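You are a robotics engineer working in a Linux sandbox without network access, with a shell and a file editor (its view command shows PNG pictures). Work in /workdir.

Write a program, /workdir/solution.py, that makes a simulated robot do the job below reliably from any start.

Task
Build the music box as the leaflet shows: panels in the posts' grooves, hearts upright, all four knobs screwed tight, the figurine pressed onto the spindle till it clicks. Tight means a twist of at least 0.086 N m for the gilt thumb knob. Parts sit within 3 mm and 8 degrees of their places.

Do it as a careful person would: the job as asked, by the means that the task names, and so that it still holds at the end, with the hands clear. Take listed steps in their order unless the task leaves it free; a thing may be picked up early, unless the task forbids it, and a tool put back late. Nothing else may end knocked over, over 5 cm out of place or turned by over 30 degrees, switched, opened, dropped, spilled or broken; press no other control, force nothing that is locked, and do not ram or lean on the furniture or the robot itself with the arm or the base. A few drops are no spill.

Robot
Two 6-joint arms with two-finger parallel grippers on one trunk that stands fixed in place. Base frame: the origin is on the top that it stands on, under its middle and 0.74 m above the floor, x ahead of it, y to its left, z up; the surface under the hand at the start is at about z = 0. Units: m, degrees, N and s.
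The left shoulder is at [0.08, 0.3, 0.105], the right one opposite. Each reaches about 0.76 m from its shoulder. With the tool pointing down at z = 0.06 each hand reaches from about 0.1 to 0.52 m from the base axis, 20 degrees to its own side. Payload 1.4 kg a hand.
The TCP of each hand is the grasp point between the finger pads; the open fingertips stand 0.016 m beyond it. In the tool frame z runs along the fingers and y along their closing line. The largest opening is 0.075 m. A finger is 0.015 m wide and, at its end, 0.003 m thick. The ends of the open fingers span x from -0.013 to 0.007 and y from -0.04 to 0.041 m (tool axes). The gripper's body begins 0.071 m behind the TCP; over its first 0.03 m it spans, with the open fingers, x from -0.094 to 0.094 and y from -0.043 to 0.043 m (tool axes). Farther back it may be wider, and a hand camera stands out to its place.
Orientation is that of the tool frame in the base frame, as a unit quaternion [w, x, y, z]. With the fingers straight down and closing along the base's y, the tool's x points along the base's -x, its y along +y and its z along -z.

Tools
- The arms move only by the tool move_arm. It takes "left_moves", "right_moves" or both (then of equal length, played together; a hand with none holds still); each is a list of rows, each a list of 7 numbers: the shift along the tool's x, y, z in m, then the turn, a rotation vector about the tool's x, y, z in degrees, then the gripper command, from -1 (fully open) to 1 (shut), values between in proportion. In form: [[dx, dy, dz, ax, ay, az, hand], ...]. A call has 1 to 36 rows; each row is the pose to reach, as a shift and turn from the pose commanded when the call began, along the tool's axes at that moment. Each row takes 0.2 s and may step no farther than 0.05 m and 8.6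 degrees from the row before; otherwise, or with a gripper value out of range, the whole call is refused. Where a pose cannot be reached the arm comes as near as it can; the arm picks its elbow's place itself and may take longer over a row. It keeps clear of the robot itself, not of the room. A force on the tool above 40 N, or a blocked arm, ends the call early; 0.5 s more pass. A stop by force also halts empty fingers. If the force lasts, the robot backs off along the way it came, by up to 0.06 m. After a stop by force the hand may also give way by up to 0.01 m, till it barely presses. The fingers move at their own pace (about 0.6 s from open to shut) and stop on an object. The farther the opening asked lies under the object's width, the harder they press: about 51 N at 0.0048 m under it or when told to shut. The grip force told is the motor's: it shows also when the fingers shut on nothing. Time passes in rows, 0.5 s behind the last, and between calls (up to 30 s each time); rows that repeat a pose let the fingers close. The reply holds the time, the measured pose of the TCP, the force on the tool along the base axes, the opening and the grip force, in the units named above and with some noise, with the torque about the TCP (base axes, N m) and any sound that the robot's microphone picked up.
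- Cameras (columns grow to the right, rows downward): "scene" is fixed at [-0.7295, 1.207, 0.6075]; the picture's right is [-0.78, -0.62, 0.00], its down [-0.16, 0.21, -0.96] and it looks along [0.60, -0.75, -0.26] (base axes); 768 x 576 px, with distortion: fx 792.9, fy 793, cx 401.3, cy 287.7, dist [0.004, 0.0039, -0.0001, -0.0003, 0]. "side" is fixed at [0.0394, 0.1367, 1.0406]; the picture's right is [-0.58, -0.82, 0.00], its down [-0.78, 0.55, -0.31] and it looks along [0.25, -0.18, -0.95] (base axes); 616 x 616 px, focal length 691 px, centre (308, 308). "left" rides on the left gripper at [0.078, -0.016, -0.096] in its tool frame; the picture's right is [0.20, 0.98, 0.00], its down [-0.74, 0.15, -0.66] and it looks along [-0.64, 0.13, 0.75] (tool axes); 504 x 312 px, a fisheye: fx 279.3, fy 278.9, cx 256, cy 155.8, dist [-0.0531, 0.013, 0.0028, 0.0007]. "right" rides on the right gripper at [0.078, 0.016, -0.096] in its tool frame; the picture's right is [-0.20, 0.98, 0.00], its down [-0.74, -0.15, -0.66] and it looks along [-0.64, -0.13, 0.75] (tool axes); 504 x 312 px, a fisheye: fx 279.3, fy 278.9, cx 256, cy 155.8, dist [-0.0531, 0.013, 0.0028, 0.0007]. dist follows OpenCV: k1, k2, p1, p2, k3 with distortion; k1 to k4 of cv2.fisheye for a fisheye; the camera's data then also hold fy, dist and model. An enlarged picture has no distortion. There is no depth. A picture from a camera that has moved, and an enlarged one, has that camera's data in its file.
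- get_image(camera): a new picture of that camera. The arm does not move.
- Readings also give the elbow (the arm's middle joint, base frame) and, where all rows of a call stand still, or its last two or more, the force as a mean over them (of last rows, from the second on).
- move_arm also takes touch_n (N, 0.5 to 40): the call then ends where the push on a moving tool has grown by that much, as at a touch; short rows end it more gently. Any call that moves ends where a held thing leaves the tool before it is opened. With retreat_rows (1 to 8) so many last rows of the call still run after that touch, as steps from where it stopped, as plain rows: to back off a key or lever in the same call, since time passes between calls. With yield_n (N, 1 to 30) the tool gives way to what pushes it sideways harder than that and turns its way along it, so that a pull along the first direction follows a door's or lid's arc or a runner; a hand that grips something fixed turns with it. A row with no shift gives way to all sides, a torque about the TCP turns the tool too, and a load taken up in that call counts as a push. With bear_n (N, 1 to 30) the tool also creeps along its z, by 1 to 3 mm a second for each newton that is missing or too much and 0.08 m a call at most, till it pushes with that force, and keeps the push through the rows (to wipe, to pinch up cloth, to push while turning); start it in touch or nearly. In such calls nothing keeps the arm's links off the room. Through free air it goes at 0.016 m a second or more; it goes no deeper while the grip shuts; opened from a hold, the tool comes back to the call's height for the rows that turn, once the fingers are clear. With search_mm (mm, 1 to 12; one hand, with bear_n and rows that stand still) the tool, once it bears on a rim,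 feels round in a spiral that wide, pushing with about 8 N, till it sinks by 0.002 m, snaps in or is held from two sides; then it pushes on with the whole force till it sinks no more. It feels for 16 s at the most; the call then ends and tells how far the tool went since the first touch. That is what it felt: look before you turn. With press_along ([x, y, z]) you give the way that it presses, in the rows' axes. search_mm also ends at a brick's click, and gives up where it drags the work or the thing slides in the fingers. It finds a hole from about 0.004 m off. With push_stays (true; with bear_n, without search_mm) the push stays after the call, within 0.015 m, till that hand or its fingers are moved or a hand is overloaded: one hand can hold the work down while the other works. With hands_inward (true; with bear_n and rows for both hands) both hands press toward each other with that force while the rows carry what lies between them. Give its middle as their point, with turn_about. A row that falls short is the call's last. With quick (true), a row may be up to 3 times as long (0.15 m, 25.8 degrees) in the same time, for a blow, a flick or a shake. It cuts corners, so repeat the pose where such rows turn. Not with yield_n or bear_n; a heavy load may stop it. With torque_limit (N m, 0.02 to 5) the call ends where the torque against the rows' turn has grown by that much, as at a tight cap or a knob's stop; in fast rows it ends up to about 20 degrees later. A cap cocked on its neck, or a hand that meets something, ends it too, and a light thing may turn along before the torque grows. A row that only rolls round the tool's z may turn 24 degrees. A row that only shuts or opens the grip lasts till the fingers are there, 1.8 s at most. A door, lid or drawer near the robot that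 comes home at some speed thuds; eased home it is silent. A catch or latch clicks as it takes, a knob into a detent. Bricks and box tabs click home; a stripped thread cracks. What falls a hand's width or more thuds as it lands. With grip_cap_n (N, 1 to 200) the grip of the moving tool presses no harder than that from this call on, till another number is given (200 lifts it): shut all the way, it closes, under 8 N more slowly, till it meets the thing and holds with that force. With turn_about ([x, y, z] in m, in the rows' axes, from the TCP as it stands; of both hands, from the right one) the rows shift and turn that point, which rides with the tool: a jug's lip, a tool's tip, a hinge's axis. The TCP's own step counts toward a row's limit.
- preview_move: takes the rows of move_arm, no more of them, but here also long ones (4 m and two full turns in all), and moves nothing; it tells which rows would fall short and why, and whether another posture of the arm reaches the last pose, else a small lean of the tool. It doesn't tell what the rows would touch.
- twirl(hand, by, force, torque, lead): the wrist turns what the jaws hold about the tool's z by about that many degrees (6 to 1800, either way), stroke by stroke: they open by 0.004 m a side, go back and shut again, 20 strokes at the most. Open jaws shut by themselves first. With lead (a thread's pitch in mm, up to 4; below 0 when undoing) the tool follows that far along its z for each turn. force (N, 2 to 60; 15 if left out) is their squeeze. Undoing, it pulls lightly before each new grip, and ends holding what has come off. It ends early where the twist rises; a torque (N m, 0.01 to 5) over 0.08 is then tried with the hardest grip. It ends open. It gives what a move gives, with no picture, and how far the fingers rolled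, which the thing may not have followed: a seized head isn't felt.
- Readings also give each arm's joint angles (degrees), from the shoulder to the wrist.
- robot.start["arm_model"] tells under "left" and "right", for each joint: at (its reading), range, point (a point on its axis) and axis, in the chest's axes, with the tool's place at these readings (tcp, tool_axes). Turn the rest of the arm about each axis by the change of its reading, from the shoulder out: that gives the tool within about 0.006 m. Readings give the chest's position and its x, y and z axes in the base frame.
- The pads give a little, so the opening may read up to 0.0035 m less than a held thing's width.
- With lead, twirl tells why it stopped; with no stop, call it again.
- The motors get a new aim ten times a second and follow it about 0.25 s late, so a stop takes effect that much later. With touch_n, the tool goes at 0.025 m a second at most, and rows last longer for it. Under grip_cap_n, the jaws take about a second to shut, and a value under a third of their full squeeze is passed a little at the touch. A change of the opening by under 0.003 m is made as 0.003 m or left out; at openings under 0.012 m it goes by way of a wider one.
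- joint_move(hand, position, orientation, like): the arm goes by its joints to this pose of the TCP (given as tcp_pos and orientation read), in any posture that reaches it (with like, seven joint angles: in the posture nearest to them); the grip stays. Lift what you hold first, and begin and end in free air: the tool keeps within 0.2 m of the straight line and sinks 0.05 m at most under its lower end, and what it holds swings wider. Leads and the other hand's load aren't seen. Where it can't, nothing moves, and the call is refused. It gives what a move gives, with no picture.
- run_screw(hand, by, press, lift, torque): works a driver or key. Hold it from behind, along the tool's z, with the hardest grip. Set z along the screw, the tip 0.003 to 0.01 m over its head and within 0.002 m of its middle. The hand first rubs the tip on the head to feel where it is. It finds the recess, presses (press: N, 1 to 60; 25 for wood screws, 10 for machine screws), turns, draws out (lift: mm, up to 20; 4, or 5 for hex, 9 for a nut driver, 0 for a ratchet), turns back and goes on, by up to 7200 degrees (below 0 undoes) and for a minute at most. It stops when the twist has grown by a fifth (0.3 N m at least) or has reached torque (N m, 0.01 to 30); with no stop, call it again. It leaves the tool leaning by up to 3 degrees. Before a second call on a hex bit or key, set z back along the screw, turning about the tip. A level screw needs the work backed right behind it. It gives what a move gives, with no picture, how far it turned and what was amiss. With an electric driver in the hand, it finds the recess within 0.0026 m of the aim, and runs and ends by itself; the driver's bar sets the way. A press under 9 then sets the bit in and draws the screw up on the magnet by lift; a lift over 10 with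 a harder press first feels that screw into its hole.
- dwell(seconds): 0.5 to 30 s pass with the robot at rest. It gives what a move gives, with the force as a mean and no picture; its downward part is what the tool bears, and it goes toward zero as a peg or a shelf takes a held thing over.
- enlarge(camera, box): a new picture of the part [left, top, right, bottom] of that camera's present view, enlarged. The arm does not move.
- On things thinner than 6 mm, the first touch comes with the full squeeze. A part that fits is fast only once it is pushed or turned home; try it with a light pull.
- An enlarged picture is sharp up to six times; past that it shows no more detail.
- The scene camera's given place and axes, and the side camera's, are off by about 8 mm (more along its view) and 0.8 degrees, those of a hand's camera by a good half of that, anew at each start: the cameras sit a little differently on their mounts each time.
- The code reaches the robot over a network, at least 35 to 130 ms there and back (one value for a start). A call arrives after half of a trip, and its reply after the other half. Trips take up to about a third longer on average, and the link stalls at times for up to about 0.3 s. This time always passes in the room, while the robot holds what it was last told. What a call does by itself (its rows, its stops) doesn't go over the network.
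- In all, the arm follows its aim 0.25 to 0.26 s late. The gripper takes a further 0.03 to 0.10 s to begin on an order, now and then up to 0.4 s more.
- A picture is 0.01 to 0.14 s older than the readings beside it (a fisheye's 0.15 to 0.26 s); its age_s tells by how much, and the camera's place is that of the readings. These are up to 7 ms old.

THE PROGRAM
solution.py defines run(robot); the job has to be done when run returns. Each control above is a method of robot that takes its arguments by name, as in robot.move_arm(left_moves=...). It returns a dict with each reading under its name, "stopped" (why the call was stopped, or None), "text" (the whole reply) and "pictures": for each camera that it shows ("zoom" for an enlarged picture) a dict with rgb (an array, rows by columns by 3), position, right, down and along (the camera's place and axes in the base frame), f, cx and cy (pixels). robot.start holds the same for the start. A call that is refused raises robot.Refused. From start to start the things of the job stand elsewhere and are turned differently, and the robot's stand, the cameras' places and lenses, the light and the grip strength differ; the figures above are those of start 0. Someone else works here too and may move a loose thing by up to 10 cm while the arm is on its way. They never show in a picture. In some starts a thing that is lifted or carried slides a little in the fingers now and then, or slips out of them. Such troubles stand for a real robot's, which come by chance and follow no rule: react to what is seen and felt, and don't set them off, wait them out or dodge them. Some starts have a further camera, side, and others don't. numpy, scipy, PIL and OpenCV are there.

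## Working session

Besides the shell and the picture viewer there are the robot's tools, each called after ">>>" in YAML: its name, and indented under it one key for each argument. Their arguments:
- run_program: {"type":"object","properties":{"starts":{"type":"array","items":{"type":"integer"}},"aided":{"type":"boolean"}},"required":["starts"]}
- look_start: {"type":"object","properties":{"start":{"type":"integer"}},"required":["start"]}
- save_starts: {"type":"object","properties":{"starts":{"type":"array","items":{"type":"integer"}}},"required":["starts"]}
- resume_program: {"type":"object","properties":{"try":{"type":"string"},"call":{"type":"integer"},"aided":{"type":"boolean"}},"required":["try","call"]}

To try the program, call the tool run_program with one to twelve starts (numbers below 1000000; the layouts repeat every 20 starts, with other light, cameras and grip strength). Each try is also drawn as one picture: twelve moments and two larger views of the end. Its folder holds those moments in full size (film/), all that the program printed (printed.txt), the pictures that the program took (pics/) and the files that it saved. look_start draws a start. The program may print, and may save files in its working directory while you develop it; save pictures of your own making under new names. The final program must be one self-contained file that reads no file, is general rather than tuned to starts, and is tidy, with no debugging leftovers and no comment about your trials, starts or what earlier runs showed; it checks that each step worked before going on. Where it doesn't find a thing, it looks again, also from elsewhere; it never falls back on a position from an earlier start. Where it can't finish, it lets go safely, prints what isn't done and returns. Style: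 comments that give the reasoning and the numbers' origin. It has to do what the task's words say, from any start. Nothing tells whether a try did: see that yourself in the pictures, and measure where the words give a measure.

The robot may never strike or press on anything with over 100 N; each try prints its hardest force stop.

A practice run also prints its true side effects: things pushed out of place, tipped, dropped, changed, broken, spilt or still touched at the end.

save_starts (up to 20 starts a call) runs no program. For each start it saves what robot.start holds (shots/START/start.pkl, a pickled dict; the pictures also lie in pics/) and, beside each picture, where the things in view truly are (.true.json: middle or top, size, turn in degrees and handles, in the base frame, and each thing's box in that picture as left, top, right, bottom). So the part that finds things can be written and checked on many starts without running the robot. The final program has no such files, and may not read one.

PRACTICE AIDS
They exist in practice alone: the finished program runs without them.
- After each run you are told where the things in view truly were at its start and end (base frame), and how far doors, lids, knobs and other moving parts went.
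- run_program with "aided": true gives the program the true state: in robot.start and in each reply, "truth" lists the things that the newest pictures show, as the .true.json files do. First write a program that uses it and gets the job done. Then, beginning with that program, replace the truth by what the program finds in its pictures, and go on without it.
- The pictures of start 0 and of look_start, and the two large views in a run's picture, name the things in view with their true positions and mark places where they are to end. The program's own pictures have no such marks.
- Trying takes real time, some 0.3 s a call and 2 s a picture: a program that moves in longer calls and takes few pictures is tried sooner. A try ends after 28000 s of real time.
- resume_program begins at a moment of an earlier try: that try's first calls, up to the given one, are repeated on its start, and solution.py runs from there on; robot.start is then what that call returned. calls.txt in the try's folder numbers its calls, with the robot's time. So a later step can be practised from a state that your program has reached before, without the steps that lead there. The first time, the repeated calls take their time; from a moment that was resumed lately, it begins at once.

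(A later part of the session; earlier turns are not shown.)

```bash
cd /workdir && cat src/i_plan.py src/j_hand.py src/k_job.py
```

```text
# ---------------------------------------------------------------------------------------------
# Which hand takes a part, and how. Where no one grip suits both where the part lies and where it
# belongs, it is put down on the board in between: stood up, turned, or passed to the other hand.

RISE = 30 * MM  # the hand comes down on a part, and leaves it, straight over this height
JAW_GAP = {True: 2 * MM, False: 6 * MM}  # each jaw's distance from the part, in the box and outside
REGRIP = 4.0  # the cost of putting a part down; a lean of 45 degrees costs 1


class Seat:
    """A part's place in the box. `entry` is the height at which its guide takes it."""

    def __init__(self, kind, place, yaws, entry):
        self.kind, self.entry, self.part = kind, entry * MM, None
        self.poses = (spin(2, np.array(yaws) * DEG, np.array(place) * MM)[:, None] @ kind.twins).reshape(-1, 4, 4)
        self.rise = self.entry - place[2] * MM + 12 * MM


def grip_costs(arm, places, grips, rise, least, most=55 * DEG):
    """Per place and grip: the cost of the tool's lean and of joints near their ends."""
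    leans = np.arccos(np.clip(-places[:, 2, :3] @ grips[:, :3, 2].T, -1, 1))
    level = abs(places[:, 2, :3] @ grips[:, :3, 1].T) < np.sin(25 * DEG)
    p, g = np.nonzero(level & (leans < most))
    cost = np.full(leans.shape, np.inf)
    for k in range(0, len(p), 50000):
        i, j = p[k:k + 50000], g[k:k + 50000]
        T = places[i] @ grips[j]
        solve = arm.solve if len(p) < 20000 else arm.solve_roughly
        spare = np.minimum(slack(solve(T)), slack(solve(moved(T, rise * EZ))))
        cost[i, j] = np.where(spare > least, (leans[i, j] / (45 * DEG)) ** 2 + np.clip(1 - spare / (15 * DEG), 0, 1), np.inf)
    return cost


def crowding(cost, place, grips, openings, room, wary=None):
    """Adds to one place's grip costs for want of room round the hand."""
    for opening in set(openings):
        mine = np.flatnonzero(np.isfinite(cost) & (openings == opening))
        T, points = place @ grips[mine], hand_points(round(opening / MM))
        cost[mine] += np.where(room.clearance(apply(T, points), CLOSE).min(1, initial=1) < 0.5 * MM, np.inf, 0)
        if wary:
            cost[mine] += 0.1 * (wary.clearance(apply(T, points), 6 * MM) < 0).sum(1).clip(0, 9)


def resting_places(part, room, rng):
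    """Poses on free spots of the board: upright, or lying as the part does now."""
    kind = part.kind
    spots = np.c_[rng.uniform(-1, 1, (600, 2)) * (MAT_HALF - kind.shape.radius - 10 * MM), np.full(600, MAT_Z + 1e-4)]
    free = spots[room.clearance(spots, round(kind.shape.radius + 0.012, 3)) > 0]
    chosen = []
    for spot in sorted(free, key=lambda spot: room.clearance(spot, 0.07) < 0):
        if all(norm(spot - other) > 0.05 for other in chosen):
            chosen.append(spot)
    rests = [] if kind in IN_STAND else [kind.grounded(twin) for twin in kind.twins[:1 + (kind is POST)]]
    if abs(part.T[2, 2]) < 0.9 and len(kind.rests) > 1:
        rests.append(kind.nearest_rest(part.T))
    if kind is FIGURINE and part.T[2, 2] < 0.9:
        # Near the board the hand cannot lean far enough to stand it right up. It topples at about
        # 45 degrees, so from 16 it drops onto its base.
        rests[0] = kind.grounded(pose(rot(-16 * DEG * unit(np.cross(EZ, part.T[2, :3])))))
    return np.reshape([spin(2, every(15) * DEG, spot) @ rest for rest in rests for spot in chosen[:24]], (-1, 4, 4))


def plan(cell, part, seats, holder=None):
    """The next step on a part's cheapest way to one of the seats: the arm, the grip and its
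    width, the pose to put the part in, and the seat if it is one."""
    kind, arms = part.kind, cell.arms
    grips, widths, extra = kind.grips, kind.widths, kind.costs
    if holder:
        grips, widths, extra = np.r_[grips, [holder.held[1]]], np.r_[widths, holder.gripped], np.r_[extra, 0]
    least = (1 if holder else 3) * DEG
    rooms = [cell.room(arm, [part], part.middle, PARKED) for arm in arms]
    wary = [cell.room(arm, [part], None, PARKED) for arm in arms]

    def costs_at(place, rise, in_box):
        cost = np.array([grip_costs(arm, place[None], grips, rise, least, (42 if in_box else 55) * DEG)[0] for arm in arms])
        for a in range(2):
            crowding(cost[a], place, grips, widths + 2 * JAW_GAP[in_box], rooms[a], wary[a])
        return cost

    goals = [(cell.plinth @ T, seat) for seat in seats for T in seat.poses]
    put = np.array([2 * costs_at(T, max(seat.rise, RISE), True) + extra for T, seat in goals])
    if holder:
        take = np.full(put.shape[1:], np.inf)
        take[arms.index(holder), -1] = 0
    else:
        take = costs_at(part.T, RISE, False)

    def step(onward):
        k, a, g = np.unravel_index((onward + take).argmin(), onward.shape)
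        return onward[k, a, g] + take[a, g], k, a, g

    total, k, a, g = step(put)
    goal = goals[k]
    places = resting_places(part, rooms[0], cell.rng) if total > REGRIP + 2 else []
    if len(places):
        cost = np.stack([grip_costs(arm, places, grips, RISE, 7 * DEG) for arm in arms], 1).astype(np.float32)
        for rest in np.unique(places[:, 2].round(5), axis=0):
            mine = abs(places[:, 2] - rest).max(1) < 1e-4
            low = [(apply(G, hand_points(round(w / MM))) @ rest[:3]).min() + rest[3] < MAT_Z + 1 * MM
                   for G, w in zip(grips, widths)]
            cost[np.ix_(mine, [0, 1], low)] = np.inf
        checked = set()
        for _ in range(80):
            # Backwards from the seats: the least cost onward from each place, by up to three regrips.
            again = cost.copy()
            again[..., len(kind.grips):] = np.inf
            in_hand, chain = [put.min(0)], []
            for _ in range(3):
                lying_there = (again + in_hand[-1]).min((1, 2)) + REGRIP
                in_hand.append(np.minimum(in_hand[0], (cost + lying_there[:, None, None]).min(0)))
                chain.append(lying_there)
            best, p, b, h = step(cost + lying_there[:, None, None])
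            used, at = [p], p
            for level in (2, 1):
                c, i = np.unravel_index((again[at] + in_hand[level]).argmin(), take.shape)
                if in_hand[level][c, i] < in_hand[0][c, i]:
                    at = (cost[:, c, i] + chain[level - 1]).argmin()
                    used.append(at)
            if best >= total:
                break
            if checked >= set(used):
                total, a, g, goal = best, b, h, (places[p], None)
                break
            # The room round a place is only checked once a plan uses it.
            for p in set(used) - checked:
                checked.add(p)
                for c in range(2):
                    crowding(cost[p, c], places[p], grips, widths + 2 * JAW_GAP[False], rooms[c], wary[c])
    if not np.isfinite(total):
        raise Trouble(f'no grip on the {kind.name} leads to its place')
    return total, arms[a], grips[g], widths[g], *goal

# ---------------------------------------------------------------------------------------------
# Handling one part with one arm.

HOVER = 3 * MM


class Lost(Trouble):
    """The part is not where it was thought to be."""


def in_axes(R, shift, turn):
    """A pose's covariance from standard deviations (mm, degrees) along the axes R."""
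    axes = np.kron(np.eye(2), R[:3, :3]) * np.r_[np.multiply(shift, MM), np.multiply(turn, DEG)]
    return axes @ axes.T


def at_rest(part):
    """The pose with the part lying flat on the board or table, or None if it leans on something."""
    kind, middle = part.kind, part.middle
    rest = kind.nearest_rest(part.T)
    R = rot(np.cross(part.T[:3, :3] @ rest[2, :3], EZ)) @ part.T[:3, :3]
    T = moved(kind.grounded(pose(R)), np.r_[middle[:2], ground(middle)])
    return T if norm(apply(T, kind.shape.corners) - apply(part.T, kind.shape.corners)).max() < 3.5 * MM else None


class Handling:
    def __init__(self, cell, arm, part):
        self.cell, self.arm, self.part, self.kind = cell, cell.use(arm), part, part.kind
        self.shape = part.kind.shape

    def look(self, margin=8 * MM):
        """A close picture of the part, with the things that may hide it there."""
        view = self.arm.look(self.part.middle, self.shape.radius + margin)
        near = [(shape, T) for shape, T in self.cell.things([self.part])
                if norm(apply(T, shape.middle[None])[0] - self.part.middle) < shape.radius + 0.12]
        return [(view, [fingers_in(view), *near])]

    def move(self, T, speed, **options):
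        stopped = self.arm.follow(self.arm.line(T, speed), **options)
        if stopped:
            raise Trouble(f'the {self.arm.name} arm stopped: {stopped}')

    def raised(self, T, height):
        """The tool pose T lifted by the height, or by as much of it as the arm can reach."""
        poses = moved(T, np.linspace(0, height, 20)[:, None] * EZ)
        return poses[np.argmin(np.r_[True, slack(self.arm.solve(poses[1:])) > 0.5 * DEG, False]) - 1]

    def over(self, T):
        """The pose above T at which the fingertips are clear of the part's top."""
        top = apply(self.part.T, self.shape.corners)[:, 2].max()
        return self.raised(T, max(RISE, top + 22 * MM - T[2, 3]))

    def widest(self, T, width):
        """The opening for a tool at T that leaves the most room both inside and outside the jaws."""
        room = self.cell.room(self.arm, [self.part], self.part.middle)
        for jaw_gap in np.array([14, 11, 8, 6, 4, 3, 2]) * MM:
            opening = min(width + 2 * jaw_gap, FULL_OPENING)
            if room.clearance(apply(T, hand_points(round(opening / MM))), min(jaw_gap, 6 * MM)).min() > 0:
                break
        return opening

    def spot(self, doubt=2.5, margin=25 * MM):
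        """Measures the loose part from where the hand is."""
        part, flat = self.part, at_rest(self.part)
        lying_flat = flat is not None
        covariance = in_axes(np.eye(3), (doubt, doubt, 0.5 if lying_flat else doubt),
                             (1, 1, 2 * doubt) if lying_flat else [2 * doubt] * 3)
        views = self.look(margin)
        T = confirm(self.kind, part.T, views, covariance, 2 * doubt * MM, flat)[1]
        turns = self.kind.lookalikes if self.kind in (POST, MOVEMENT) else [pose()]
        scores = [confirm(self.kind, T @ turn, views, covariance, 1.5 * MM) for turn in turns]
        score, T, _ = max(scores, key=lambda result: result[0] + 0.03 * (result is scores[0]))
        DEV.log('spot', self.kind.name, lying_flat, ['%.2f' % s[0] for s in scores], gap(part.T, T) / spread(MM, DEG))  # DEV
        if score < DOUBTFUL:
            raise Lost(f'the {self.kind.name} is not seen where it was')
        part.T = T

    def pick(self, grip, width):
        arm, part = self.arm, self.part
        arm.opening = self.widest(part.T @ grip, width)
        self.cell.travel(arm, [arm.solve(self.over(part.T @ grip))], self.cell.room(arm, near=part.middle))
        before = part.T
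        self.spot()
        if norm(gap(before, part.T)[3:]) > 12 * DEG and not self.kind.round or norm(gap(before, part.T)[:3]) > 8 * MM:
            return False
        self.grasp(grip, width)
        self.move(self.raised(arm.tool(), RISE), 0.05)
        return True

    def grasp(self, grip, width):
        """Comes straight down on the part and closes the jaws."""
        arm, part, opening = self.arm, self.part, self.arm.opening
        T = part.T @ grip
        above = moved(T, EZ * (arm.tool()[2, 3] - T[2, 3]))
        room = (opening - width) / 2
        arm.settle(above, 16 * MM * EZ, room / 4, 3 * DEG, 5 * MM, tries=4)
        self.move(T, 0.04)
        arm.settle(T, 8 * MM * EZ, 1.2 * MM, 2 * DEG, 1.5 * MM, tries=3)
        arm.fingers(0)
        DEV.log('closed', '%.1f of %.1f' % (arm.width / MM, width / MM), arm.reply[arm.name + '_gripper_force'])  # DEV
        if abs(arm.width - width) > min(5 * MM, 0.8 * width):
            self.let_go(opening)
            raise Lost(f'the fingers missed the {self.kind.name}')
        # The jaws have centred the part and squared it to their faces; it still stands at its height.
        tool = arm.tool()
        slip = gap(inv(tool) @ part.T, inv(grip))
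        held = nudged(inv(tool) @ part.T, slip * (0, 1, 0, 1, 0, 1))
        arm.held, arm.gripped = (part, inv(held)), arm.width
        part.T = tool @ held
        covariance = np.linalg.inv(np.linalg.inv(in_axes(tool, (1.5, 1, 1.5), (1, 2, 1.5)))
                                   + np.diag([0, 0, (0.3 * MM) ** -2, 0, 0, 0]))
        self.feel(covariance)

    def feel(self, covariance=None):
        """Measures how the part lies in the hand. It can slide only along the jaws' faces."""
        arm, part = self.arm, self.part
        if abs(arm.width - arm.gripped) > min(4 * MM, 0.6 * arm.gripped):
            raise Lost(f'the {self.kind.name} slipped out')
        part.T = arm.tool() @ inv(arm.held[1])
        views = self.look()
        tool = views[0][0].tool
        expected = tool @ inv(arm.held[1])
        if covariance is None:
            covariance = in_axes(tool, (0.8, 0.2, 0.8), (0.4, 2, 0.4))
        score, T, _ = confirm(self.kind, expected, views, covariance, 3 * MM)
        DEV.log('feel %.2f' % score, gap(inv(tool) @ expected, inv(tool) @ T) / spread(MM, DEG))  # DEV
        arm.held, part.T = (part, inv(T) @ tool), T
        return score

    def let_go(self, opening):
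        """Opens the jaws and leaves straight up."""
        arm = self.arm
        if arm.held:
            self.part.T = arm.tool() @ inv(arm.held[1])
        arm.send([arm.motor + arm.lead(arm.link, np.zeros(6))])  # no joint pushes any more
        arm.fingers(opening)
        arm.held = None
        self.move(self.over(arm.tool()), 0.06)

    def bring(self, T, height):
        """Carries the part to this height above the pose T and measures it again in the hand."""
        arm = self.arm
        self.cell.travel(arm, [arm.solve(self.raised(T @ arm.held[1], height))],
                         self.cell.room(arm, near=self.part.middle))

    def put_down(self, T):
        arm = self.arm
        self.bring(T, RISE)
        self.feel()
        self.move(moved(T, HOVER * EZ) @ arm.held[1], 0.04)
        self.move(moved(T, -1.5 * MM * EZ) @ arm.held[1], 0.012, learn=0)
        self.let_go(self.widest(arm.tool(), arm.gripped + 1 * MM))
        flat = self.kind.nearest_rest(T)
        self.part.T = moved(self.kind.grounded(pose(rot(np.cross(T[:3, :3] @ flat[2, :3], EZ)) @ T[:3, :3])),
                            np.r_[self.part.middle[:2], MAT_Z])

    # ----- fitting a part in

    def height(self):
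        return (self.arm.tool() @ inv(self.arm.held[1]))[2, 3]

    def wiggle(self, q, radius):
        """Rows about the posture q that lead the part round a circle and twist it to and fro. The
        moving joints lose their friction, so chamfers can guide the part."""
        arm = self.arm
        frames = arm.frames(q)
        J = jacobian(arm.side, frames, apply(frames[6], inv(arm.held[1])[None, :3, 3])[0])
        turns = np.arange(1, 11) / 5 * 2 * np.pi
        size = radius * np.sin(np.arange(1, 11) / 10 * np.pi) ** 0.3
        wanted = size[:, None] * np.c_[np.cos(turns), np.sin(turns), np.sin(turns / 2) / self.shape.radius]
        rows = np.tile(q, (10, 1))
        rows[:, 3:] += wanted @ np.linalg.inv(J[3:, [0, 1, 5]])
        return rows

    def push(self, rows):
        stopped = self.arm.follow(rows, rest=1, learn=0)
        if stopped:
            raise Trouble(f'the {self.kind.name} is blocked: {stopped}')

    def engage(self, T, entry, depth=3 * MM):
        """Lowers the part, aimed at the pose T, till it is that deep in its guide."""
        arm = self.arm
        point = inv(arm.held[1])[:3, 3]
        touch = arm.solve(moved(T, (entry - T[2, 3]) * EZ) @ arm.held[1])
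        # The shoulder is about level with the box, so it alone lowers the tool almost straight,
        # while friction holds the other joints where they were set.
        frames = arm.frames(touch)
        per_metre = np.eye(6)[1] / jacobian(arm.side, frames, apply(frames[6], point[None])[0])[1, 2]
        hover = arm.tool(touch + HOVER * per_metre)
        self.move(hover, 0.03)
        arm.settle(hover, point, 0.45 * MM)
        # The arm gives about 0.5 N for each millimetre that it is kept from going.
        pressed = arm.link + (entry - 8 * MM - self.height()) * per_metre
        self.push(np.linspace(arm.link, pressed, 5)[1:])
        for radius in (0.7 * MM, 1.3 * MM, 2 * MM, None):
            DEV.log('engage: sank %.1f' % ((entry - self.height()) / MM), 'off', arm.miss(T @ arm.held[1], point)[[0, 1, 3, 4, 5]] / spread(MM, DEG)[1:], arm.force)  # DEV
            if self.height() < entry - depth:
                return True
            if radius:
                self.push(self.wiggle(pressed, radius))
        return False

    def sink(self, T):
        """Slides the part down its guide to the pose T, in steps too short to build up force."""
        arm, stuck = self.arm, 0
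        while stuck < 4:
            before = self.height() - T[2, 3]
            rows = arm.line(moved(T, max(before - 14 * MM, -6 * MM) * EZ) @ arm.held[1], 0.025)
            self.push(np.vstack([rows, self.wiggle(rows[-1], (0.3 + 0.4 * stuck) * MM)]) if stuck else rows)
            left = self.height() - T[2, 3]
            DEV.log('sink: %d left %.1f' % (stuck, left / MM), arm.force)  # DEV
            if left < 0.6 * MM:
                return True
            stuck = 0 if before - left > 9 * MM and left > 6 * MM else stuck + 1
        return False

    def aim(self, seat, view):
        """The pose for the part, from where the picture shows the things that guide it."""
        cell, seen = self.cell, [(view, [fingers_in(view), *view.carried])]
        cell.plinth = cell.fit_plinth([view], 0.3 * MM)
        DEV.log('plinth', gap(pose(), cell.plinth) / spread(MM, DEG))  # DEV
        T = cell.plinth @ seat.poses
        T = T[norm(gap(T, self.part.T)[:, 3:]).argmin()]
        if self.kind in IN_STAND:
            posts = sorted((p for p in cell.parts if p.kind is POST and p.seat), key=lambda p: norm(p.middle - T[:3, 3]))[:2]
            grooves = []
            for post in posts:
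                post.T = fit(POST.shape, post.T, [(view, seen[0][1] + cell.things([post]))],
                             in_axes(np.eye(3), (0.4, 0.4, 0.05), (0.2, 0.2, 1.5)), 1.5 * MM)[0]
                both = apply(post.T, np.array([[5.5, 0, 25], [0, 5.5, 25]]) * MM)
                grooves.append(apply(inv(T), both)[norm(both - T[:3, 3]).argmin()])
            (x0, y0, _), (x1, y1, _) = grooves
            DEV.log('grooves', np.array(grooves)[:, :2].ravel() / MM)  # DEV
            T = T @ spin(2, (y1 - y0) / (x1 - x0), ((x0 + x1) / 2, (y0 + y1) / 2, 0))
        return T

    def set_in(self, seat, depth=3 * MM):
        """Brings the part over its seat and into its guide. Gives the pose that it was aimed at."""
        arm = self.arm
        for _ in range(4):
            self.feel()
            T = self.aim(seat, arm.look())
            if self.engage(T, seat.entry, depth):
                return T
            self.move(self.raised(T @ arm.held[1], seat.rise), 0.03)
        raise Trouble(f'the {self.kind.name} does not go in')

    def is_seated(self, T):
        """Looks whether the released part sits at T. Its guide fixes it sideways, so one picture
        tells its height."""
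        views = self.look(25 * MM)
        score, found, _ = max((confirm(self.kind, start, views, in_axes(np.eye(3), (0.5, 0.5, 3), (1, 1, 8)), 3 * MM,
                                       moved(T, (start[2, 3] - T[2, 3]) * EZ)) for start in (T, self.part.T)),
                              key=lambda result: result[0])
        DEV.log('seated %.2f' % score, gap(T, found) / spread(MM, DEG))  # DEV
        if score < DOUBTFUL:
            raise Lost(f'the {self.kind.name} is not seen in its place')
        self.part.T = found
        return found[2, 3] - T[2, 3] < 1.1 * MM and norm(gap(T, found)[3:]) < 5 * DEG

    def insert(self, T, seat):
        arm = self.arm
        self.bring(T, seat.rise)
        T = self.set_in(seat)
        for _ in range(3):
            self.sink(T)
            grip, width = arm.held[1], arm.gripped
            self.let_go(self.widest(arm.tool(), width + 1 * MM))
            if self.is_seated(T):
                self.part.seat, seat.part = seat, self.part
                return
            self.grasp(grip, width)
        raise Trouble(f'the {self.kind.name} does not go home')

def seats_in_order():
    """The leaflet's steps. A post's grooves face its neighbours; the movement's dark block is on the right."""
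    corners = list(zip(RODS, (180, 90, 0, 270)))
    return [[Seat(MOVEMENT, (0, 0, FLOOR), [-90], PIN_TOP)],
            [Seat(POST, (*at, POST_FOOT), [yaw], ROD_TOP) for at, yaw in corners],
            [Seat(LONG_PANEL, (x, 0, FLOOR), [90], DECK_FOOT) for x in (36, -36)],
            [Seat(SHORT_PANEL, (0, y, FLOOR), [0], DECK_FOOT) for y in (48, -48)],
            [Seat(DECK, (0, 0, DECK_FOOT), [90], SPINDLE_TOP)],
            [Seat(KNOB, (*at, DECK_FOOT + 5), every(30), ROD_TOP) for at in RODS],
            [Seat(FIGURINE, (0, 0, DECK_FOOT + 16.5), [90, -90], SPINDLE_TOP)]]
```

```bash
cd /workdir && cat src/z_dev.py dev/x6.py dev/x7.py; cat dev/ed.py dev/vs.py build.py
```

```text
import pickle, time  # DEV
np.set_printoptions(precision=1, suppress=True, linewidth=200)  # DEV
class Dev:  # DEV
    views = []  # DEV
    on = False  # DEV
    def saw(self, view, expected):  # DEV
        d = gap(expected, view.T)  # DEV
        view.n = len(self.views)  # DEV
        self.views.append(dict(f=view.f, cx=view.centre[0] + .5, cy=view.centre[1] + .5, T=view.T, tool=view.tool, width=view.width, hand=view.hand.name, located=view.information is not None, link=view.hand.link.copy(), x=view.hand.x.copy(), mount=view.hand.camera_on_tool(), surprise=d, board=view.board_colour, held=[(view.hand.held[0].kind.name, T) for s, T in view.carried]))  # DEV
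        if self.on: pickle.dump(self.views, open('views.pkl', 'wb'))  # DEV
    def log(self, *a):  # DEV
        if self.on: print('[%d]' % (len(self.views) - 1), *a, file=open('log.txt', 'a'))  # DEV
DEV = Dev()  # DEV
def _lead(arm, way, path):  # DEV
    if DEV.on: print(arm.name, int(bool(arm.held)), *['%.2f' % v for v in np.r_[way, (arm.aim - arm.motor) / DEG, arm.motor / DEG, (path[-1] - path[-2]) / DEG, arm.bias / DEG, arm.lead(arm.link, way) / DEG]], file=open('lead.txt', 'a'))  # DEV
DEV.lead = _lead  # DEV
class Counted:  # DEV
    def __init__(self, robot, n=0): self.r, self.n, self.start, self.Refused = robot, n, robot.start, robot.Refused  # DEV
    def __getattr__(self, name):  # DEV
        def call(**k):  # DEV
            out = getattr(self.r, name)(**k); self.n += 1; return out  # DEV
        return call  # DEV
def _save(c, groups):  # DEV
    seats = [s for g in groups for s in g]  # DEV
    d = dict(arms=[{k: v for k, v in a.__dict__.items() if k not in ('robot', 'held')} for a in c.arms], parts=[(p.kind.name, p.T, seats.index(p.seat) if p.seat else None) for p in c.parts], held=[a.held and (c.parts.index(a.held[0]), a.held[1]) for a in c.arms], stands=c.stands, plinth=c.plinth, start=c.robot.start)  # DEV
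    pickle.dump(d, open('state%d.pkl' % c.robot.n, 'wb')); DEV.log('state', c.robot.n)  # DEV
def _load(robot, groups, run, n):  # DEV
    d = pickle.load(open('/workdir/runs/%s/state%d.pkl' % (run, n), 'rb')); robot = Counted(robot, n); robot.start = d['start']  # DEV
    c = Cell(robot); c.stands, c.plinth, c.surveyed = d['stands'], d['plinth'], True; seats = [s for g in groups for s in g]  # DEV
    for name, T, s in d['parts']:  # DEV
        p = Part({k.name: k for k in NEEDED}[name], T); c.parts.append(p)  # DEV
        if s is not None: p.seat = seats[s]; seats[s].part = p  # DEV
    for a, e, h in zip(c.arms, d['arms'], d['held']): a.__dict__.update(e); a.held = h and (c.parts[h[0]], h[1])  # DEV
    return c  # DEV
DEV.save, DEV.load = _save, _load  # DEV
def run(robot):
    DEV.on=True;groups=seats_in_order()
    c=Cell(Counted(robot));c.take_stock()
    for group in groups[:5]:
        for _ in range(12):
            seats=[s for s in group if not s.part]
            if not seats: break
            DEV.save(c,groups)
            parts=[p for p in c.parts if p.kind is seats[0].kind and not p.seat]
            part=parts[0]
            tot,arm,grip,width,T,seat=plan(c,part,seats)
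            DEV.log('==',part.kind.name,arm.name,'%.1f'%tot,'seat' if seat else 'regrip','t=%d'%arm.reply['t'])
            h=Handling(c,arm,part)
            try:
                if not h.pick(grip,width): continue
                tot,_,_,_,T,seat=plan(c,part,seats,arm)
                if seat: h.insert(T,seat)
                else: h.put_down(T)
            except Trouble as e:
                print(e);return
    DEV.save(c,groups)
    arm=c.arms[0];c.go_and_look(arm,FLOOR*MM*EZ,0.25)
def run(robot):
    DEV.on=True;groups=seats_in_order()
    c=DEV.load(robot,groups,'014_start2',CALL)
    seats=groups[2];part=[p for p in c.parts if p.kind is LONG_PANEL][0]
    tot,arm,grip,width,T,seat=plan(c,part,seats)
    h=Handling(c,arm,part);h.pick(grip,width)
    tot,_,_,_,T,seat=plan(c,part,seats,arm)
    h.bring(T,seat.rise);rng=np.random.default_rng(1);entry=seat.entry
    def sank(): return (entry-h.height())/MM
    def start(T,gap_=HOVER,tries=6):
        point = inv(arm.held[1])[:3, 3]
        touch = arm.solve(moved(T, (entry - T[2, 3]) * EZ) @ arm.held[1]);frames = arm.frames(touch)
        pm = np.eye(6)[1] / jacobian(arm.side, frames, apply(frames[6], point[None])[0])[1, 2]
        hover = arm.tool(touch + gap_ * pm);h.move(hover, 0.03);arm.settle(hover, point, 0.45 * MM,tries=tries)
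        return pm
    def down(pm,d):
        q=arm.link + (entry - d * MM - h.height()) * pm;h.push(np.linspace(arm.link, q, 4)[1:]);return q
    def sweep(q,at,T,ax,ay,ayaw,n=12,cyc=(1,2,1.5)):
        frames = arm.frames(q);J = jacobian(arm.side, frames, apply(frames[6]@inv(arm.held[1]), np.array([at]))[0])
        t=np.arange(1,n+1)/n*2*np.pi
        w=np.outer(ax*np.sin(cyc[0]*t),T[:2,0])+np.outer(ay*np.sin(cyc[1]*t),T[:2,1])
        rows=np.tile(q,(n,1));d=np.c_[w*MM,ayaw*DEG*np.sin(cyc[2]*t)]@np.linalg.inv(J[3:,[0,1,5]]);rows[:,3:]+=d
        rows[:,1]-=d@J[3:,2]/J[1,2];h.push(rows)
    def A(T,tr):
        q=down(start(T),5);tr.append(sank())
        for r in (1.5,2.5,4):
            if sank()>2.5: break
            sweep(q,(0,0,0),T,r*.7,r,r*.6,16,(2,3,1));tr.append(sank())
    def B(T,tr):
        U=T@pose(p=(-1.0*MM,0,1.8*MM))@spin(1,2.5*DEG)   # +x corner lower
        global_entry=None
        pm=start(U,HOVER+1.8*MM);q=down(pm,3);tr.append(sank())
        for r in (1.5,2.5,4):
            if sank()>0.3: break
            sweep(q,(0.042,0,0),T,0,r,0);tr.append(sank())
        if sank()<0.3: return
        tr.append(99)
        rows=arm.solve(moved(T@pose(p=(0.8*MM,0,0))@spin(1,1.5*DEG),(entry-6*MM-T[2,3])*EZ)@arm.held[1]);h.push(np.linspace(arm.link,rows,4)[1:]);tr.append(sank())
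        for r in (1,2,3):
            if sank()>3.3: break
            sweep(rows,(0.042,0,0),T,r,0,r,12,(1,1,2));tr.append(sank())
    def C(T,tr):
        down(start(T),2);tr.append(sank())
        st=arm.send([arm.aim]*3,bear_n=4,search_mm=3,press_along=list(-(arm.tool()[2,:3])));tr.append(sank());tr.append(str(st)[:60]);arm.lose_aim()
    def D(T,tr):
        for k in range(6):
            U=nudged(T,rng.normal(size=6)*np.array([.3*MM,.3*MM,0,0,0,.2*DEG])*(k>0))
            down(start(U,2*MM,6 if k==0 else 2),6);tr.append(sank())
            if sank()>2.5: break
    for trial in range(7):
      bias=rng.normal(size=6)*np.array([.35*MM,.35*MM,0,0,0,.25*DEG])
      for m in (A,B,C,D):
        h.feel();T=h.aim(seat,arm.look());tr=[];t=arm.reply['t']
        try: m(nudged(T,bias),tr)
        except Trouble as e: tr.append(str(e))
        print(m.__name__,'%2d s'%(arm.reply['t']-t),*[x if isinstance(x,str) else '%.1f'%x for x in tr],file=open('bench.txt','a'))
        h.move(moved(arm.tool(),(entry+12*MM-h.height())*EZ),0.03);arm.regain_aim()
def sub(f,a,b,n=1):
    f='/workdir/src/'+f if '/' not in f else f
    s=open(f).read();assert s.count(a)>=1,(f,a[:60]);assert n!=1 or s.count(a)==1,('many',f,a[:60]);open(f,'w').write(s.replace(a,b))
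def between(f,a,b,new):
    f='/workdir/src/'+f if '/' not in f else f
    s=open(f).read();i=s.index(a);j=s.index(b,i+1) if b else len(s);open(f,'w').write(s[:i]+new+s[j:])
import pickle,glob,sys,numpy as np,cv2
sys.path.insert(0,'/workdir');sys.path.insert(0,'/workdir/dev')
from lib import *
def load(run):
    d='/workdir/runs/'+run if not run.startswith('/') else run
    vs=pickle.load(open(d+'/views.pkl','rb'));fs=sorted(glob.glob(d+'/pics/*_zoom.png'))
    class L:
        meta=vs;files=fs
        def __len__(s): return len(vs)
        def __getitem__(s,k):
            m=vs[k];v=View(dict(rgb=cv2.imread(fs[k])[...,::-1],f=m['f'],cx=m['cx'],cy=m['cy']),m['T']);v.tool=m['tool'];v.board_colour=m.get('board',v.board_colour);v.width=m['width'];v.m=m;v.carried=[];v.n=k;v.name=m['hand'];v.information=np.eye(6) if m['located'] else None;return v
    return L()
def sheet(ims,cols,out,labels=None):
    ims=[i.copy() for i in ims]
    for k,i in enumerate(ims):
        if labels is not None: cv2.putText(i,str(labels[k]),(4,16),0,0.55,(255,255,0),2)
    while len(ims)%cols: ims.append(np.zeros_like(ims[0]))
    cv2.imwrite('/workdir/v/'+out,np.vstack([np.hstack(ims[i:i+cols]) for i in range(0,len(ims),cols)])[...,::-1])
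def draw(view,items,im=None,z=1,col=((255,255,0),(0,255,255))):
    im=cv2.resize(view.rgb,None,fx=z,fy=z,interpolation=cv2.INTER_CUBIC) if im is None else im
    for shape,T in items:
        to=apply(inv(T),view.eye[None])[0]-shape.edge
        l,r=(shape.left*to).sum(1)>0,(shape.right*to).sum(1)>0
        for m,c in ((l!=r,col[0]),(l&r&shape.sharp,col[1])):
            P=apply(T,shape.edge[m]);ok=unhidden(view,P,items)
            for a,b in zip(view.project(P[ok]-0.25*shape.run[m][ok]@T[:3,:3].T),view.project(P[ok]+0.25*shape.run[m][ok]@T[:3,:3].T)):
                cv2.line(im,tuple(np.int32(((a+.5)*z-.5)*16)),tuple(np.int32(((b+.5)*z-.5)*16)),c,1,cv2.LINE_AA,4)
    return im
def objective(shape,T,views,sig):
    s=n=0
    for v,o in views:
        Tv=T(v) if callable(T) else T;sh=shape(v) if callable(shape) else shape
        P,w,ac,pl,st,sc=edge_matches(v,sh,Tv,o,3*sig)
        off=pl-(v.project(apply(Tv,P))*ac).sum(1,keepdims=True)
        s+=w@np.log(0.15+(st*np.exp(-.5*(off/max(sig*sc,0.8))**2)).max(1));n+=w.sum()
    return s/n
def dims(make,d,T,views,doubt,steps=(1,0.5,0.25,0.1),fixed=()):
    d=dict(d)
    for st in steps:
        sig=max(st*0.7,0.25)*MM
        for rep in range(2):
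            if doubt is not None: T,_,sc=fit(make(**d),T,views,np.diag(doubt**2),max(st*3,1)*MM)
            best=objective(make(**d),T,views,sig)
            for k in d:
                if k in fixed: continue
                for sg in (1,-1):
                    mv=False
                    while True:
                        e=dict(d);e[k]=round(e[k]+sg*st,2)
                        try:o=objective(make(**e),T,views,sig)
                        except Exception as x:break
                        if not o>best+1e-4:break
                        d,best,mv=e,o,True
                    if mv:break
    if doubt is not None:print('T',T[:3,3]/MM,rotvec(T[:3,:3])/DEG,'found %.2f'%sc)
    print(d,'%.3f'%best);return d,T
def crop(view,im,shape,T,size=400,z=1):
    uv=(view.project(apply(T,shape.corners))+.5)*z;c=(uv.min(0)+uv.max(0))/2;h=np.ptp(uv,axis=0).max()*0.56
    s=size/2/h;M=np.array([[s,0,size/2-s*c[0]],[0,s,size/2-s*c[1]]]);return cv2.warpAffine(im,M,(size,size),flags=cv2.INTER_LINEAR)
def show(views,shape,T,out,cols=4,size=380):
    sheet([crop(v,draw(v,[(shape,T)]+list(o),z=2),shape,T,size,2) for v,o in views],cols,out,[v.n for v,o in views])
import json
KINDS={'musical movement':MOVEMENT,'grooved corner post':POST,'long striped panel':LONG_PANEL,'short striped panel':SHORT_PANEL,'music box deck':DECK,'gilt thumb knob':KNOB,'turntable figurine':FIGURINE}
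def truth(s):
    best={}
    for f in glob.glob('/workdir/shots/%d/pics/*.true.json'%(s%20)):
        for x in json.load(open(f))['things']:
            if 'centre' in x: best[(x['name'],tuple(x['centre']))]=x
    pan=[x for x in best.values() if x['name']=='long striped panel']
    c=np.array([max(x['centre'][0] for x in pan)-0.075,pan[0]['centre'][1]-0.31,0])
    return [(KINDS[x['name']],np.array(x['centre'])-c,x['yaw'],x['tilt']) for x in best.values() if x['name'] in KINDS]
import glob,sys,re
final=len(sys.argv)>1 and sys.argv[1]=='final'
src=''.join(open(f).read() for f in sorted(glob.glob('/workdir/src/*.py')))
if final:
    src=''.join(l for l in src.splitlines(True) if not l.rstrip().endswith('# DEV'))
    open('/workdir/solution.py','w').write(src.rstrip()+'\n')
else:
    open('/workdir/dev/lib.py','w').write(src)
    extra=''.join(open(f).read() for f in sys.argv[1:])
    open('/workdir/solution.py','w').write(src+'\n'+extra)
```

```bash
cd /workdir && cat src/f_room.py src/g_find.py
```

```text
# ---------------------------------------------------------------------------------------------
# Room to move. Everything is approached from above, so a map of heights is enough.

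CELL = 2 * MM
MAP_ORIGIN, MAP_SIZE = np.array([-0.5, -0.9]), np.array([500, 900])
MAP_X, MAP_Y = (MAP_ORIGIN[k] + (np.arange(MAP_SIZE[k]) + 0.5) * CELL for k in (0, 1))
CLOSE, WIDE = 2 * MM, 14 * MM  # margins: where the fingers work, and on the way


def ground(p):
    return np.where((abs(p[..., :2]) < MAT_HALF).all(-1), MAT_Z, 0.0)


class Room:
    def __init__(self, heights, things):
        self.heights = heights.copy()
        for shape, T in things:
            for rings in shape.solids:
                corners = apply(T, rings.reshape(-1, 3))
                cells = np.int32(((corners[:, :2] - MAP_ORIGIN) / CELL - 0.5)[:, ::-1] * 16)
                x, y, w, h = cv2.boundingRect(cells // 16)
                patch = self.heights[max(y, 0):y + h + 1, max(x, 0):x + w + 1]
                top = np.zeros_like(patch)
                if patch.size:
                    cv2.fillConvexPoly(top, cv2.convexHull(cells - np.int32([max(x, 0), max(y, 0)]) * 16),
                                       float(corners[:, 2].max()), cv2.LINE_8, 4)
                np.maximum(patch, top, out=patch)
        self.grown = {}

    def clearance(self, points, margin):
        """The points' heights above whatever lies within `margin` of them sideways."""
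        if margin not in self.grown:
            size = 2 * int(round(margin / CELL)) + 1
            self.grown[margin] = cv2.dilate(self.heights, cv2.getStructuringElement(cv2.MORPH_ELLIPSE, (size, size)))
        cell = np.clip(((points[..., :2] - MAP_ORIGIN) / CELL).astype(int), 0, MAP_SIZE - 1)
        return points[..., 2] - self.grown[margin][cell[..., 0], cell[..., 1]]

    def spare(self, T, points, margin):
        """Per tool pose: by how much all points clear the margin; below zero they do not."""
        return self.clearance(apply(T, points), margin).min(-1) - 0.6 * margin


def route(arm, goal, room, points, rng):
    """Joint angles to pass on the way to `goal`, or None: the straight way if it has room, else
    the best of some hundred ways over two raised or random postures."""
    start = arm.link
    ends = arm.frames(np.array([start, goal]))[6]
    # An end may lie within a margin; the way then has to leave it within the first centimetres.
    inside = np.minimum(room.spare(ends, points, CLOSE), 0) - 0.5 * MM
    travel = np.array([1, 1, 1, 0.7, 0.6, 0.4])

    def cost(way):
        way = np.array([start, *way])
        lengths = abs(np.diff(way, axis=0) * travel).max(1)
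        q = np.vstack([np.linspace(a, b, int(n / (1.2 * DEG)) + 2) for a, b, n in zip(way, way[1:], lengths)])
        T = arm.frames(q)[6]
        floor = (inside * (norm(T[:, None, :3, 3] - ends[:, :3, 3]) < 0.05)).min(1)
        if any((room.spare(T[::n], points, CLOSE) < floor[::n]).any() for n in (4, 1)):
            return np.inf, np.inf
        cramped = np.clip(-room.spare(T, points, WIDE) / WIDE, 0, 1).sum()
        return lengths.sum() + 0.25 * cramped, cramped

    best, (least, cramped) = [goal], cost([goal])
    for k in range(400):
        if cramped < 0.5 or (k > 60 and np.isfinite(least)):
            break
        raised = arm.solve(moved(ends, np.c_[rng.normal(0, k * 0.2 * MM, (2, 2)), rng.uniform(0, 0.09, 2)]))
        raised += rng.normal(0, min(k, 150) * 0.1 * DEG, (2, 6)) * (k % 2)
        way = [*np.clip(raised, LOW + 2 * DEG, HIGH - 2 * DEG), goal]
        if min(q[2] for q in way) > 24 * DEG and (trial := cost(way))[0] < least:
            best, (least, cramped) = way, trial
    return best if np.isfinite(least) else None


def viewpoints(arm, point, distance, room, points, rng, avoid=(), steep=55 * DEG):
    """Postures, the best first, in which the camera sees a point from about this distance and
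    elevation, clear of the fingers and from another side than the eyes in `avoid`."""
    n = 6000
    outward = np.arctan2(*(point - arm.x[:3])[1::-1])
    R = (spin(2, outward + rng.normal(0, 0.3, n)) @ spin(1, -rng.uniform(-25, 55, n) * DEG)
         @ spin(0, rng.normal(0, 0.2, n)) @ spin(2, rng.uniform(-125, 125, n) * DEG) @ DOWN)
    # The fingertips show near the picture's middle; the part above them is free.
    ray = unit(np.c_[rng.uniform(-0.25, 0.25, n), rng.uniform(-0.55, -0.25, n), np.ones(n)])
    reach = distance * rng.uniform(0.85, 1.6, n)
    camera = arm.camera_on_tool()
    T = pose(p=point - apply(R, apply(camera, ray * reach[:, None])[:, None])[:, 0]) @ R
    q = arm.solve(T)
    back = unit((T @ camera)[:, :3, 3] - point)
    cost = (2 * abs(np.log(reach / distance)) + abs(np.arcsin(back[:, 2]) - steep) * 1.5
            + 0.4 * abs(q - arm.link).max(1))
    for eye in avoid:
        cost += 3 * np.maximum(45 * DEG - angle_between(back, eye - point), 0)
    order = [k for k in np.argsort(cost) if slack(q[k]) > 4 * DEG][:1200]
    sight = point + back[order, None] * np.linspace(0.02, 0.8 * distance, 30)[:, None]
    cost = cost[order] + 1.5 * (room.clearance(sight, CLOSE).min(1) < 0)
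    cost[room.spare(T[order], points, WIDE) < 0] = np.inf
    return [q[order[k]] for k in np.argsort(cost)[:8] if np.isfinite(cost[k])]

# ---------------------------------------------------------------------------------------------
# Finding parts: colour proposes poses, and edges fix and confirm them.

SURE, LIKELY, DOUBTFUL = 0.45, 0.36, 0.25  # a well seen part scores 0.45 to 0.7, lookalikes in the clutter less


def tints(view):
    """Per pixel, how well it suits each colour. Colours are taken relative to the board's blue,
    which removes the camera's cast; `rosy` does not change between warm and cool light."""
    if view.tints is None:
        r, g, b = np.moveaxis(np.log(view.soft + 2) - view.board_colour, -1, 0)
        yellow = g - b
        rosy = r - g - yellow / 2

        def over(x, limit, ramp):
            return np.clip((x - limit) / ramp + 0.5, 0, 1)

        # Shadows are lit by the wooden table, so cream and green turn yellower where they are dark.
        shade = np.clip(0.3 - g, 0, 1)
        warm = over(yellow, 0.14, 0.1)
        view.tints = warm * 0.25 + 0.75 * np.float32([
            over(-rosy, -0.045, 0.05) * over(yellow, 0.22, 0.1) * over(0.15 * shade - yellow, -0.62, 0.2),
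            over(-rosy, -0.09, 0.06) * over(yellow, 0.55, 0.25),
            over(rosy, 0.04, 0.04) * over(-rosy, -0.2, 0.06) * warm * over(0.2 * shade - yellow, -0.31, 0.1)
            * over(g, -0.6, 0.4),
            over(rosy, 0.19, 0.08), over(-g, 0.45, 0.6), 0.3 + 0.7 * warm * over(g, -0.6, 0.6)])
    return view.tints


def fingers_in(view):
    return finger_shape(round(view.width / MM)), view.tool


def clear_of_fingers(view):
    if view.clear is None:
        shape, T = fingers_in(view)
        view.clear = np.ones(view.blue.shape, np.float32)
        for quad in view.project(apply(T, shape.quads)):
            cv2.fillConvexPoly(view.clear, np.int32(np.clip(quad, -4000, 4000)), 0)
    return view.clear


def nearness(view, points):
    """A view's say about points: it falls off with their distance."""
    return np.clip((0.42 - norm(points - view.eye)) / 0.15, 0, 1)


def colour_score(shape, T, views, count=70):
    """Per pose, the share of the shape's facing surface that shows its colour."""
    points, normals = apply(T, shape.skin[:count]), shape.skin_normal[:count] @ np.swapaxes(T[..., :3, :3], -1, -2)
    good = total = 0
    for view, others in views:
        uv = view.project(points)
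        weight = np.maximum((unit(view.eye - points) * normals).sum(-1), 0) * nearness(view, points)
        weight = weight * sample(clear_of_fingers(view), uv)
        if others:
            weight = weight * unhidden(view, points, others)
        for colour in set(shape.skin_colour[:count]):
            mine = shape.skin_colour[:count] == colour
            good = good + (weight[..., mine] * sample(tints(view)[colour], uv[..., mine, :])).sum(-1)
        total = total + weight.sum(-1)
    return good / (total + 0.015 * count)


def spill(shape, T, views, colour):
    """Per pose, how much of a colour shows just outside the shape's outline."""
    k = shape.outer
    R = np.swapaxes(T[..., :3, :3], -1, -2)
    points, left, right = apply(T, shape.edge[k]), shape.left[k] @ R, shape.right[k] @ R
    seen = total = 0
    for view, _ in views:
        ray = unit(view.eye - points)
        out = unit(np.cross(ray, shape.run[k] @ R))
        uv = view.project(points + out * np.sign((out * (left + right)).sum(-1, keepdims=True)) * 0.12 * shape.radius)
        weight = ((ray * left).sum(-1) * (ray * right).sum(-1) < 0) * sample(clear_of_fingers(view), uv)
        seen, total = seen + (weight * sample(tints(view)[colour], uv)).sum(-1), total + weight.sum(-1)
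    return seen / (total + 1)


def showing(views, point, things, most=4):
    """The views that show a point best, each with the things that may hide it."""
    def merit(view):
        uv = view.project(point + 12 * MM * np.vstack([np.eye(3), -np.eye(3)]))
        return sample(clear_of_fingers(view), uv).mean() * nearness(view, point) * view.f / norm(point - view.eye)

    close = [(shape, T) for shape, T in things if norm(apply(T, shape.middle[None])[0] - point) < shape.radius + 0.15]
    return [(view, [fingers_in(view), *close]) for view in sorted(views, key=merit)[::-1][:most] if merit(view) > 0]


def confirm(kind, T, views, doubt, reach=None, prior=None):
    """Fits a pose and scores it by edges and colour together, from 0 to 1."""
    T, covariance, edges = fit(kind.shape, T, views, doubt, reach, prior)
    own = [(view, [(kind.shape, T), *others]) for view, others in views]
    return edges * colour_score(kind.shape, T, own, 200), T, covariance


def spots(kind, views, things, around, radius):
    """Places, the likeliest first, where the views agree on a patch of a kind's colour."""
    step = 4 * MM
    x, y = np.meshgrid(np.arange(-0.32, 0.24, step), np.arange(-0.66, 0.52, step), indexing='ij')
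    mine = kind.shape.skin[kind.shape.skin_colour == kind.colour]
    size = np.sort(np.ptp(mine, axis=0))[1]
    places = np.stack([x, y, ground(np.stack([x, y], -1))], -1)
    votes = 0
    for height in {round(apply(R, mine)[:, 2].mean(), 3) for R in kind.rests}:
        points = places + height * EZ
        good = total = 0
        for view in views:
            uv = view.project(points)
            weight = nearness(view, points) * sample(clear_of_fingers(view), uv)
            good, total = good + weight * np.maximum(sample(tints(view)[kind.colour], uv) - 0.25, 0), total + weight
        agreed = good / (total + 0.2)
        patch, surround = (cv2.GaussianBlur(agreed, (0, 0), k * size / step) for k in (0.2, 0.8))
        votes = np.maximum(votes, patch - surround)
    votes *= np.hypot(x - around[0], y - around[1]) < radius
    votes *= (x < LEAFLET_FOOT) | (abs(y) > LEAFLET_HALF + 0.04)
    while votes.max() > 0.04:
        best = np.unravel_index(votes.argmax(), votes.shape)
        spot = places[best] + 0.015 * EZ
        if not covered(spot, things):
            yield spot
        votes *= np.hypot(x - x[best], y - y[best]) > 0.7 * size


def guesses(kind, spot, views, room, rng):
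    """Per way of resting, the poses near a spot that suit the colours best. A random search that
    lets each pose down on what lies under it, so parts may also lean on an edge."""
    shape = kind.shape
    touch = np.vstack([shape.corners[::len(shape.corners) // 60 + 1], shape.skin[:60]])
    views = [(view, []) for view, _ in views[:3]]
    upright = [R for R in kind.rests if R[2, 2] > 0.9]
    for rests in (upright, [R for R in kind.rests if R[2, 2] <= 0.9]):
        if not rests:
            continue
        T = spin(2, rng.uniform(-np.pi, np.pi, 500), spot) @ np.array(rests)[rng.integers(len(rests), size=500)]
        T = moved(T, rng.normal(0, 0.4 * shape.radius, (500, 3)))
        for scale in (1, 0.6, 0.4, 0.25, 0.15):
            T = moved(T, -room.clearance(apply(T, touch), 0).min(1)[:, None] * EZ)
            best = T[np.argsort(0.5 * spill(shape, T, views, kind.colour) - colour_score(shape, T, views))[:25]]
            T = np.repeat(best, 10, 0)
            step = rng.normal(size=(250, 6)) * spread(0.3 * shape.radius, 25 * DEG) * scale
            step[:, 3:5] *= (rng.random((250, 1)) < 0.3) * (rests is not upright)
            step[::10] = 0
            T = nudged(T @ pose(p=shape.middle), step) @ pose(p=-shape.middle)
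        yield best[0]
        apart = norm(apply(best, shape.corners[::7]) - apply(best[0], shape.corners[::7])).max(1)
        if not kind.round:
            yield best[np.argmax(apart > 0.5 * shape.radius)]


def best_variant(kind, T, views, doubt):
    """Tries the turns that change a part's looks only a little: they tell its grooves or front."""
    return max((confirm(kind, T @ turn, views, doubt) for turn in kind.lookalikes), key=lambda result: result[0])


def covered(point, things):
    """Whether a point lies in the box of a known part, which then is what was seen there."""
    return any((abs(apply(inv(T), point[None]) - shape.middle) < np.ptp(shape.corners, axis=0) / 2 + 2 * MM).all()
               for shape, T in things if shape not in (PLINTH, STAND))


def search(kind, count, views, things, room, rng, around=(0, 0), radius=1.0):
    """Up to `count` parts of a kind that are not among the things yet, as (score, pose)."""
    things, sure, unsure = list(things), [], []

    def new(T):
        afloat = abs(room.clearance(apply(T, kind.shape.corners), 0).min()) > 12 * MM
        return not afloat and not covered(apply(T, kind.shape.middle[None])[0], things)

    for spot in itertools.islice(spots(kind, views, things, around, radius), 2 * count + 24):
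        seen = showing(views, spot, things)
        rough = [confirm(kind, T, seen, np.diag(spread(3 * MM, 12 * DEG) ** 2), 0.2 * kind.shape.radius)
                 for T in guesses(kind, spot, seen, room, rng) if new(T) and colour_score(kind.shape, T, seen) > 0.45]
        if rough:
            T = max(rough, key=lambda result: result[0])[1]
            seen = showing(views, apply(T, kind.shape.middle[None])[0], things)
            score, T, _ = best_variant(kind, T, seen, np.diag(spread(1.5 * MM, 6 * DEG) ** 2))
            if score > SURE and new(T):
                sure.append((score, T))
                things.append((kind.shape, T))
            elif score > DOUBTFUL:
                unsure.append((score, T))
        if len(sure) == count:
            break
    for score, T in sorted(unsure, key=lambda result: -result[0]):
        if len(sure) < count and new(T):
            sure.append((score, T))
            things.append((kind.shape, T))
    return sure
```

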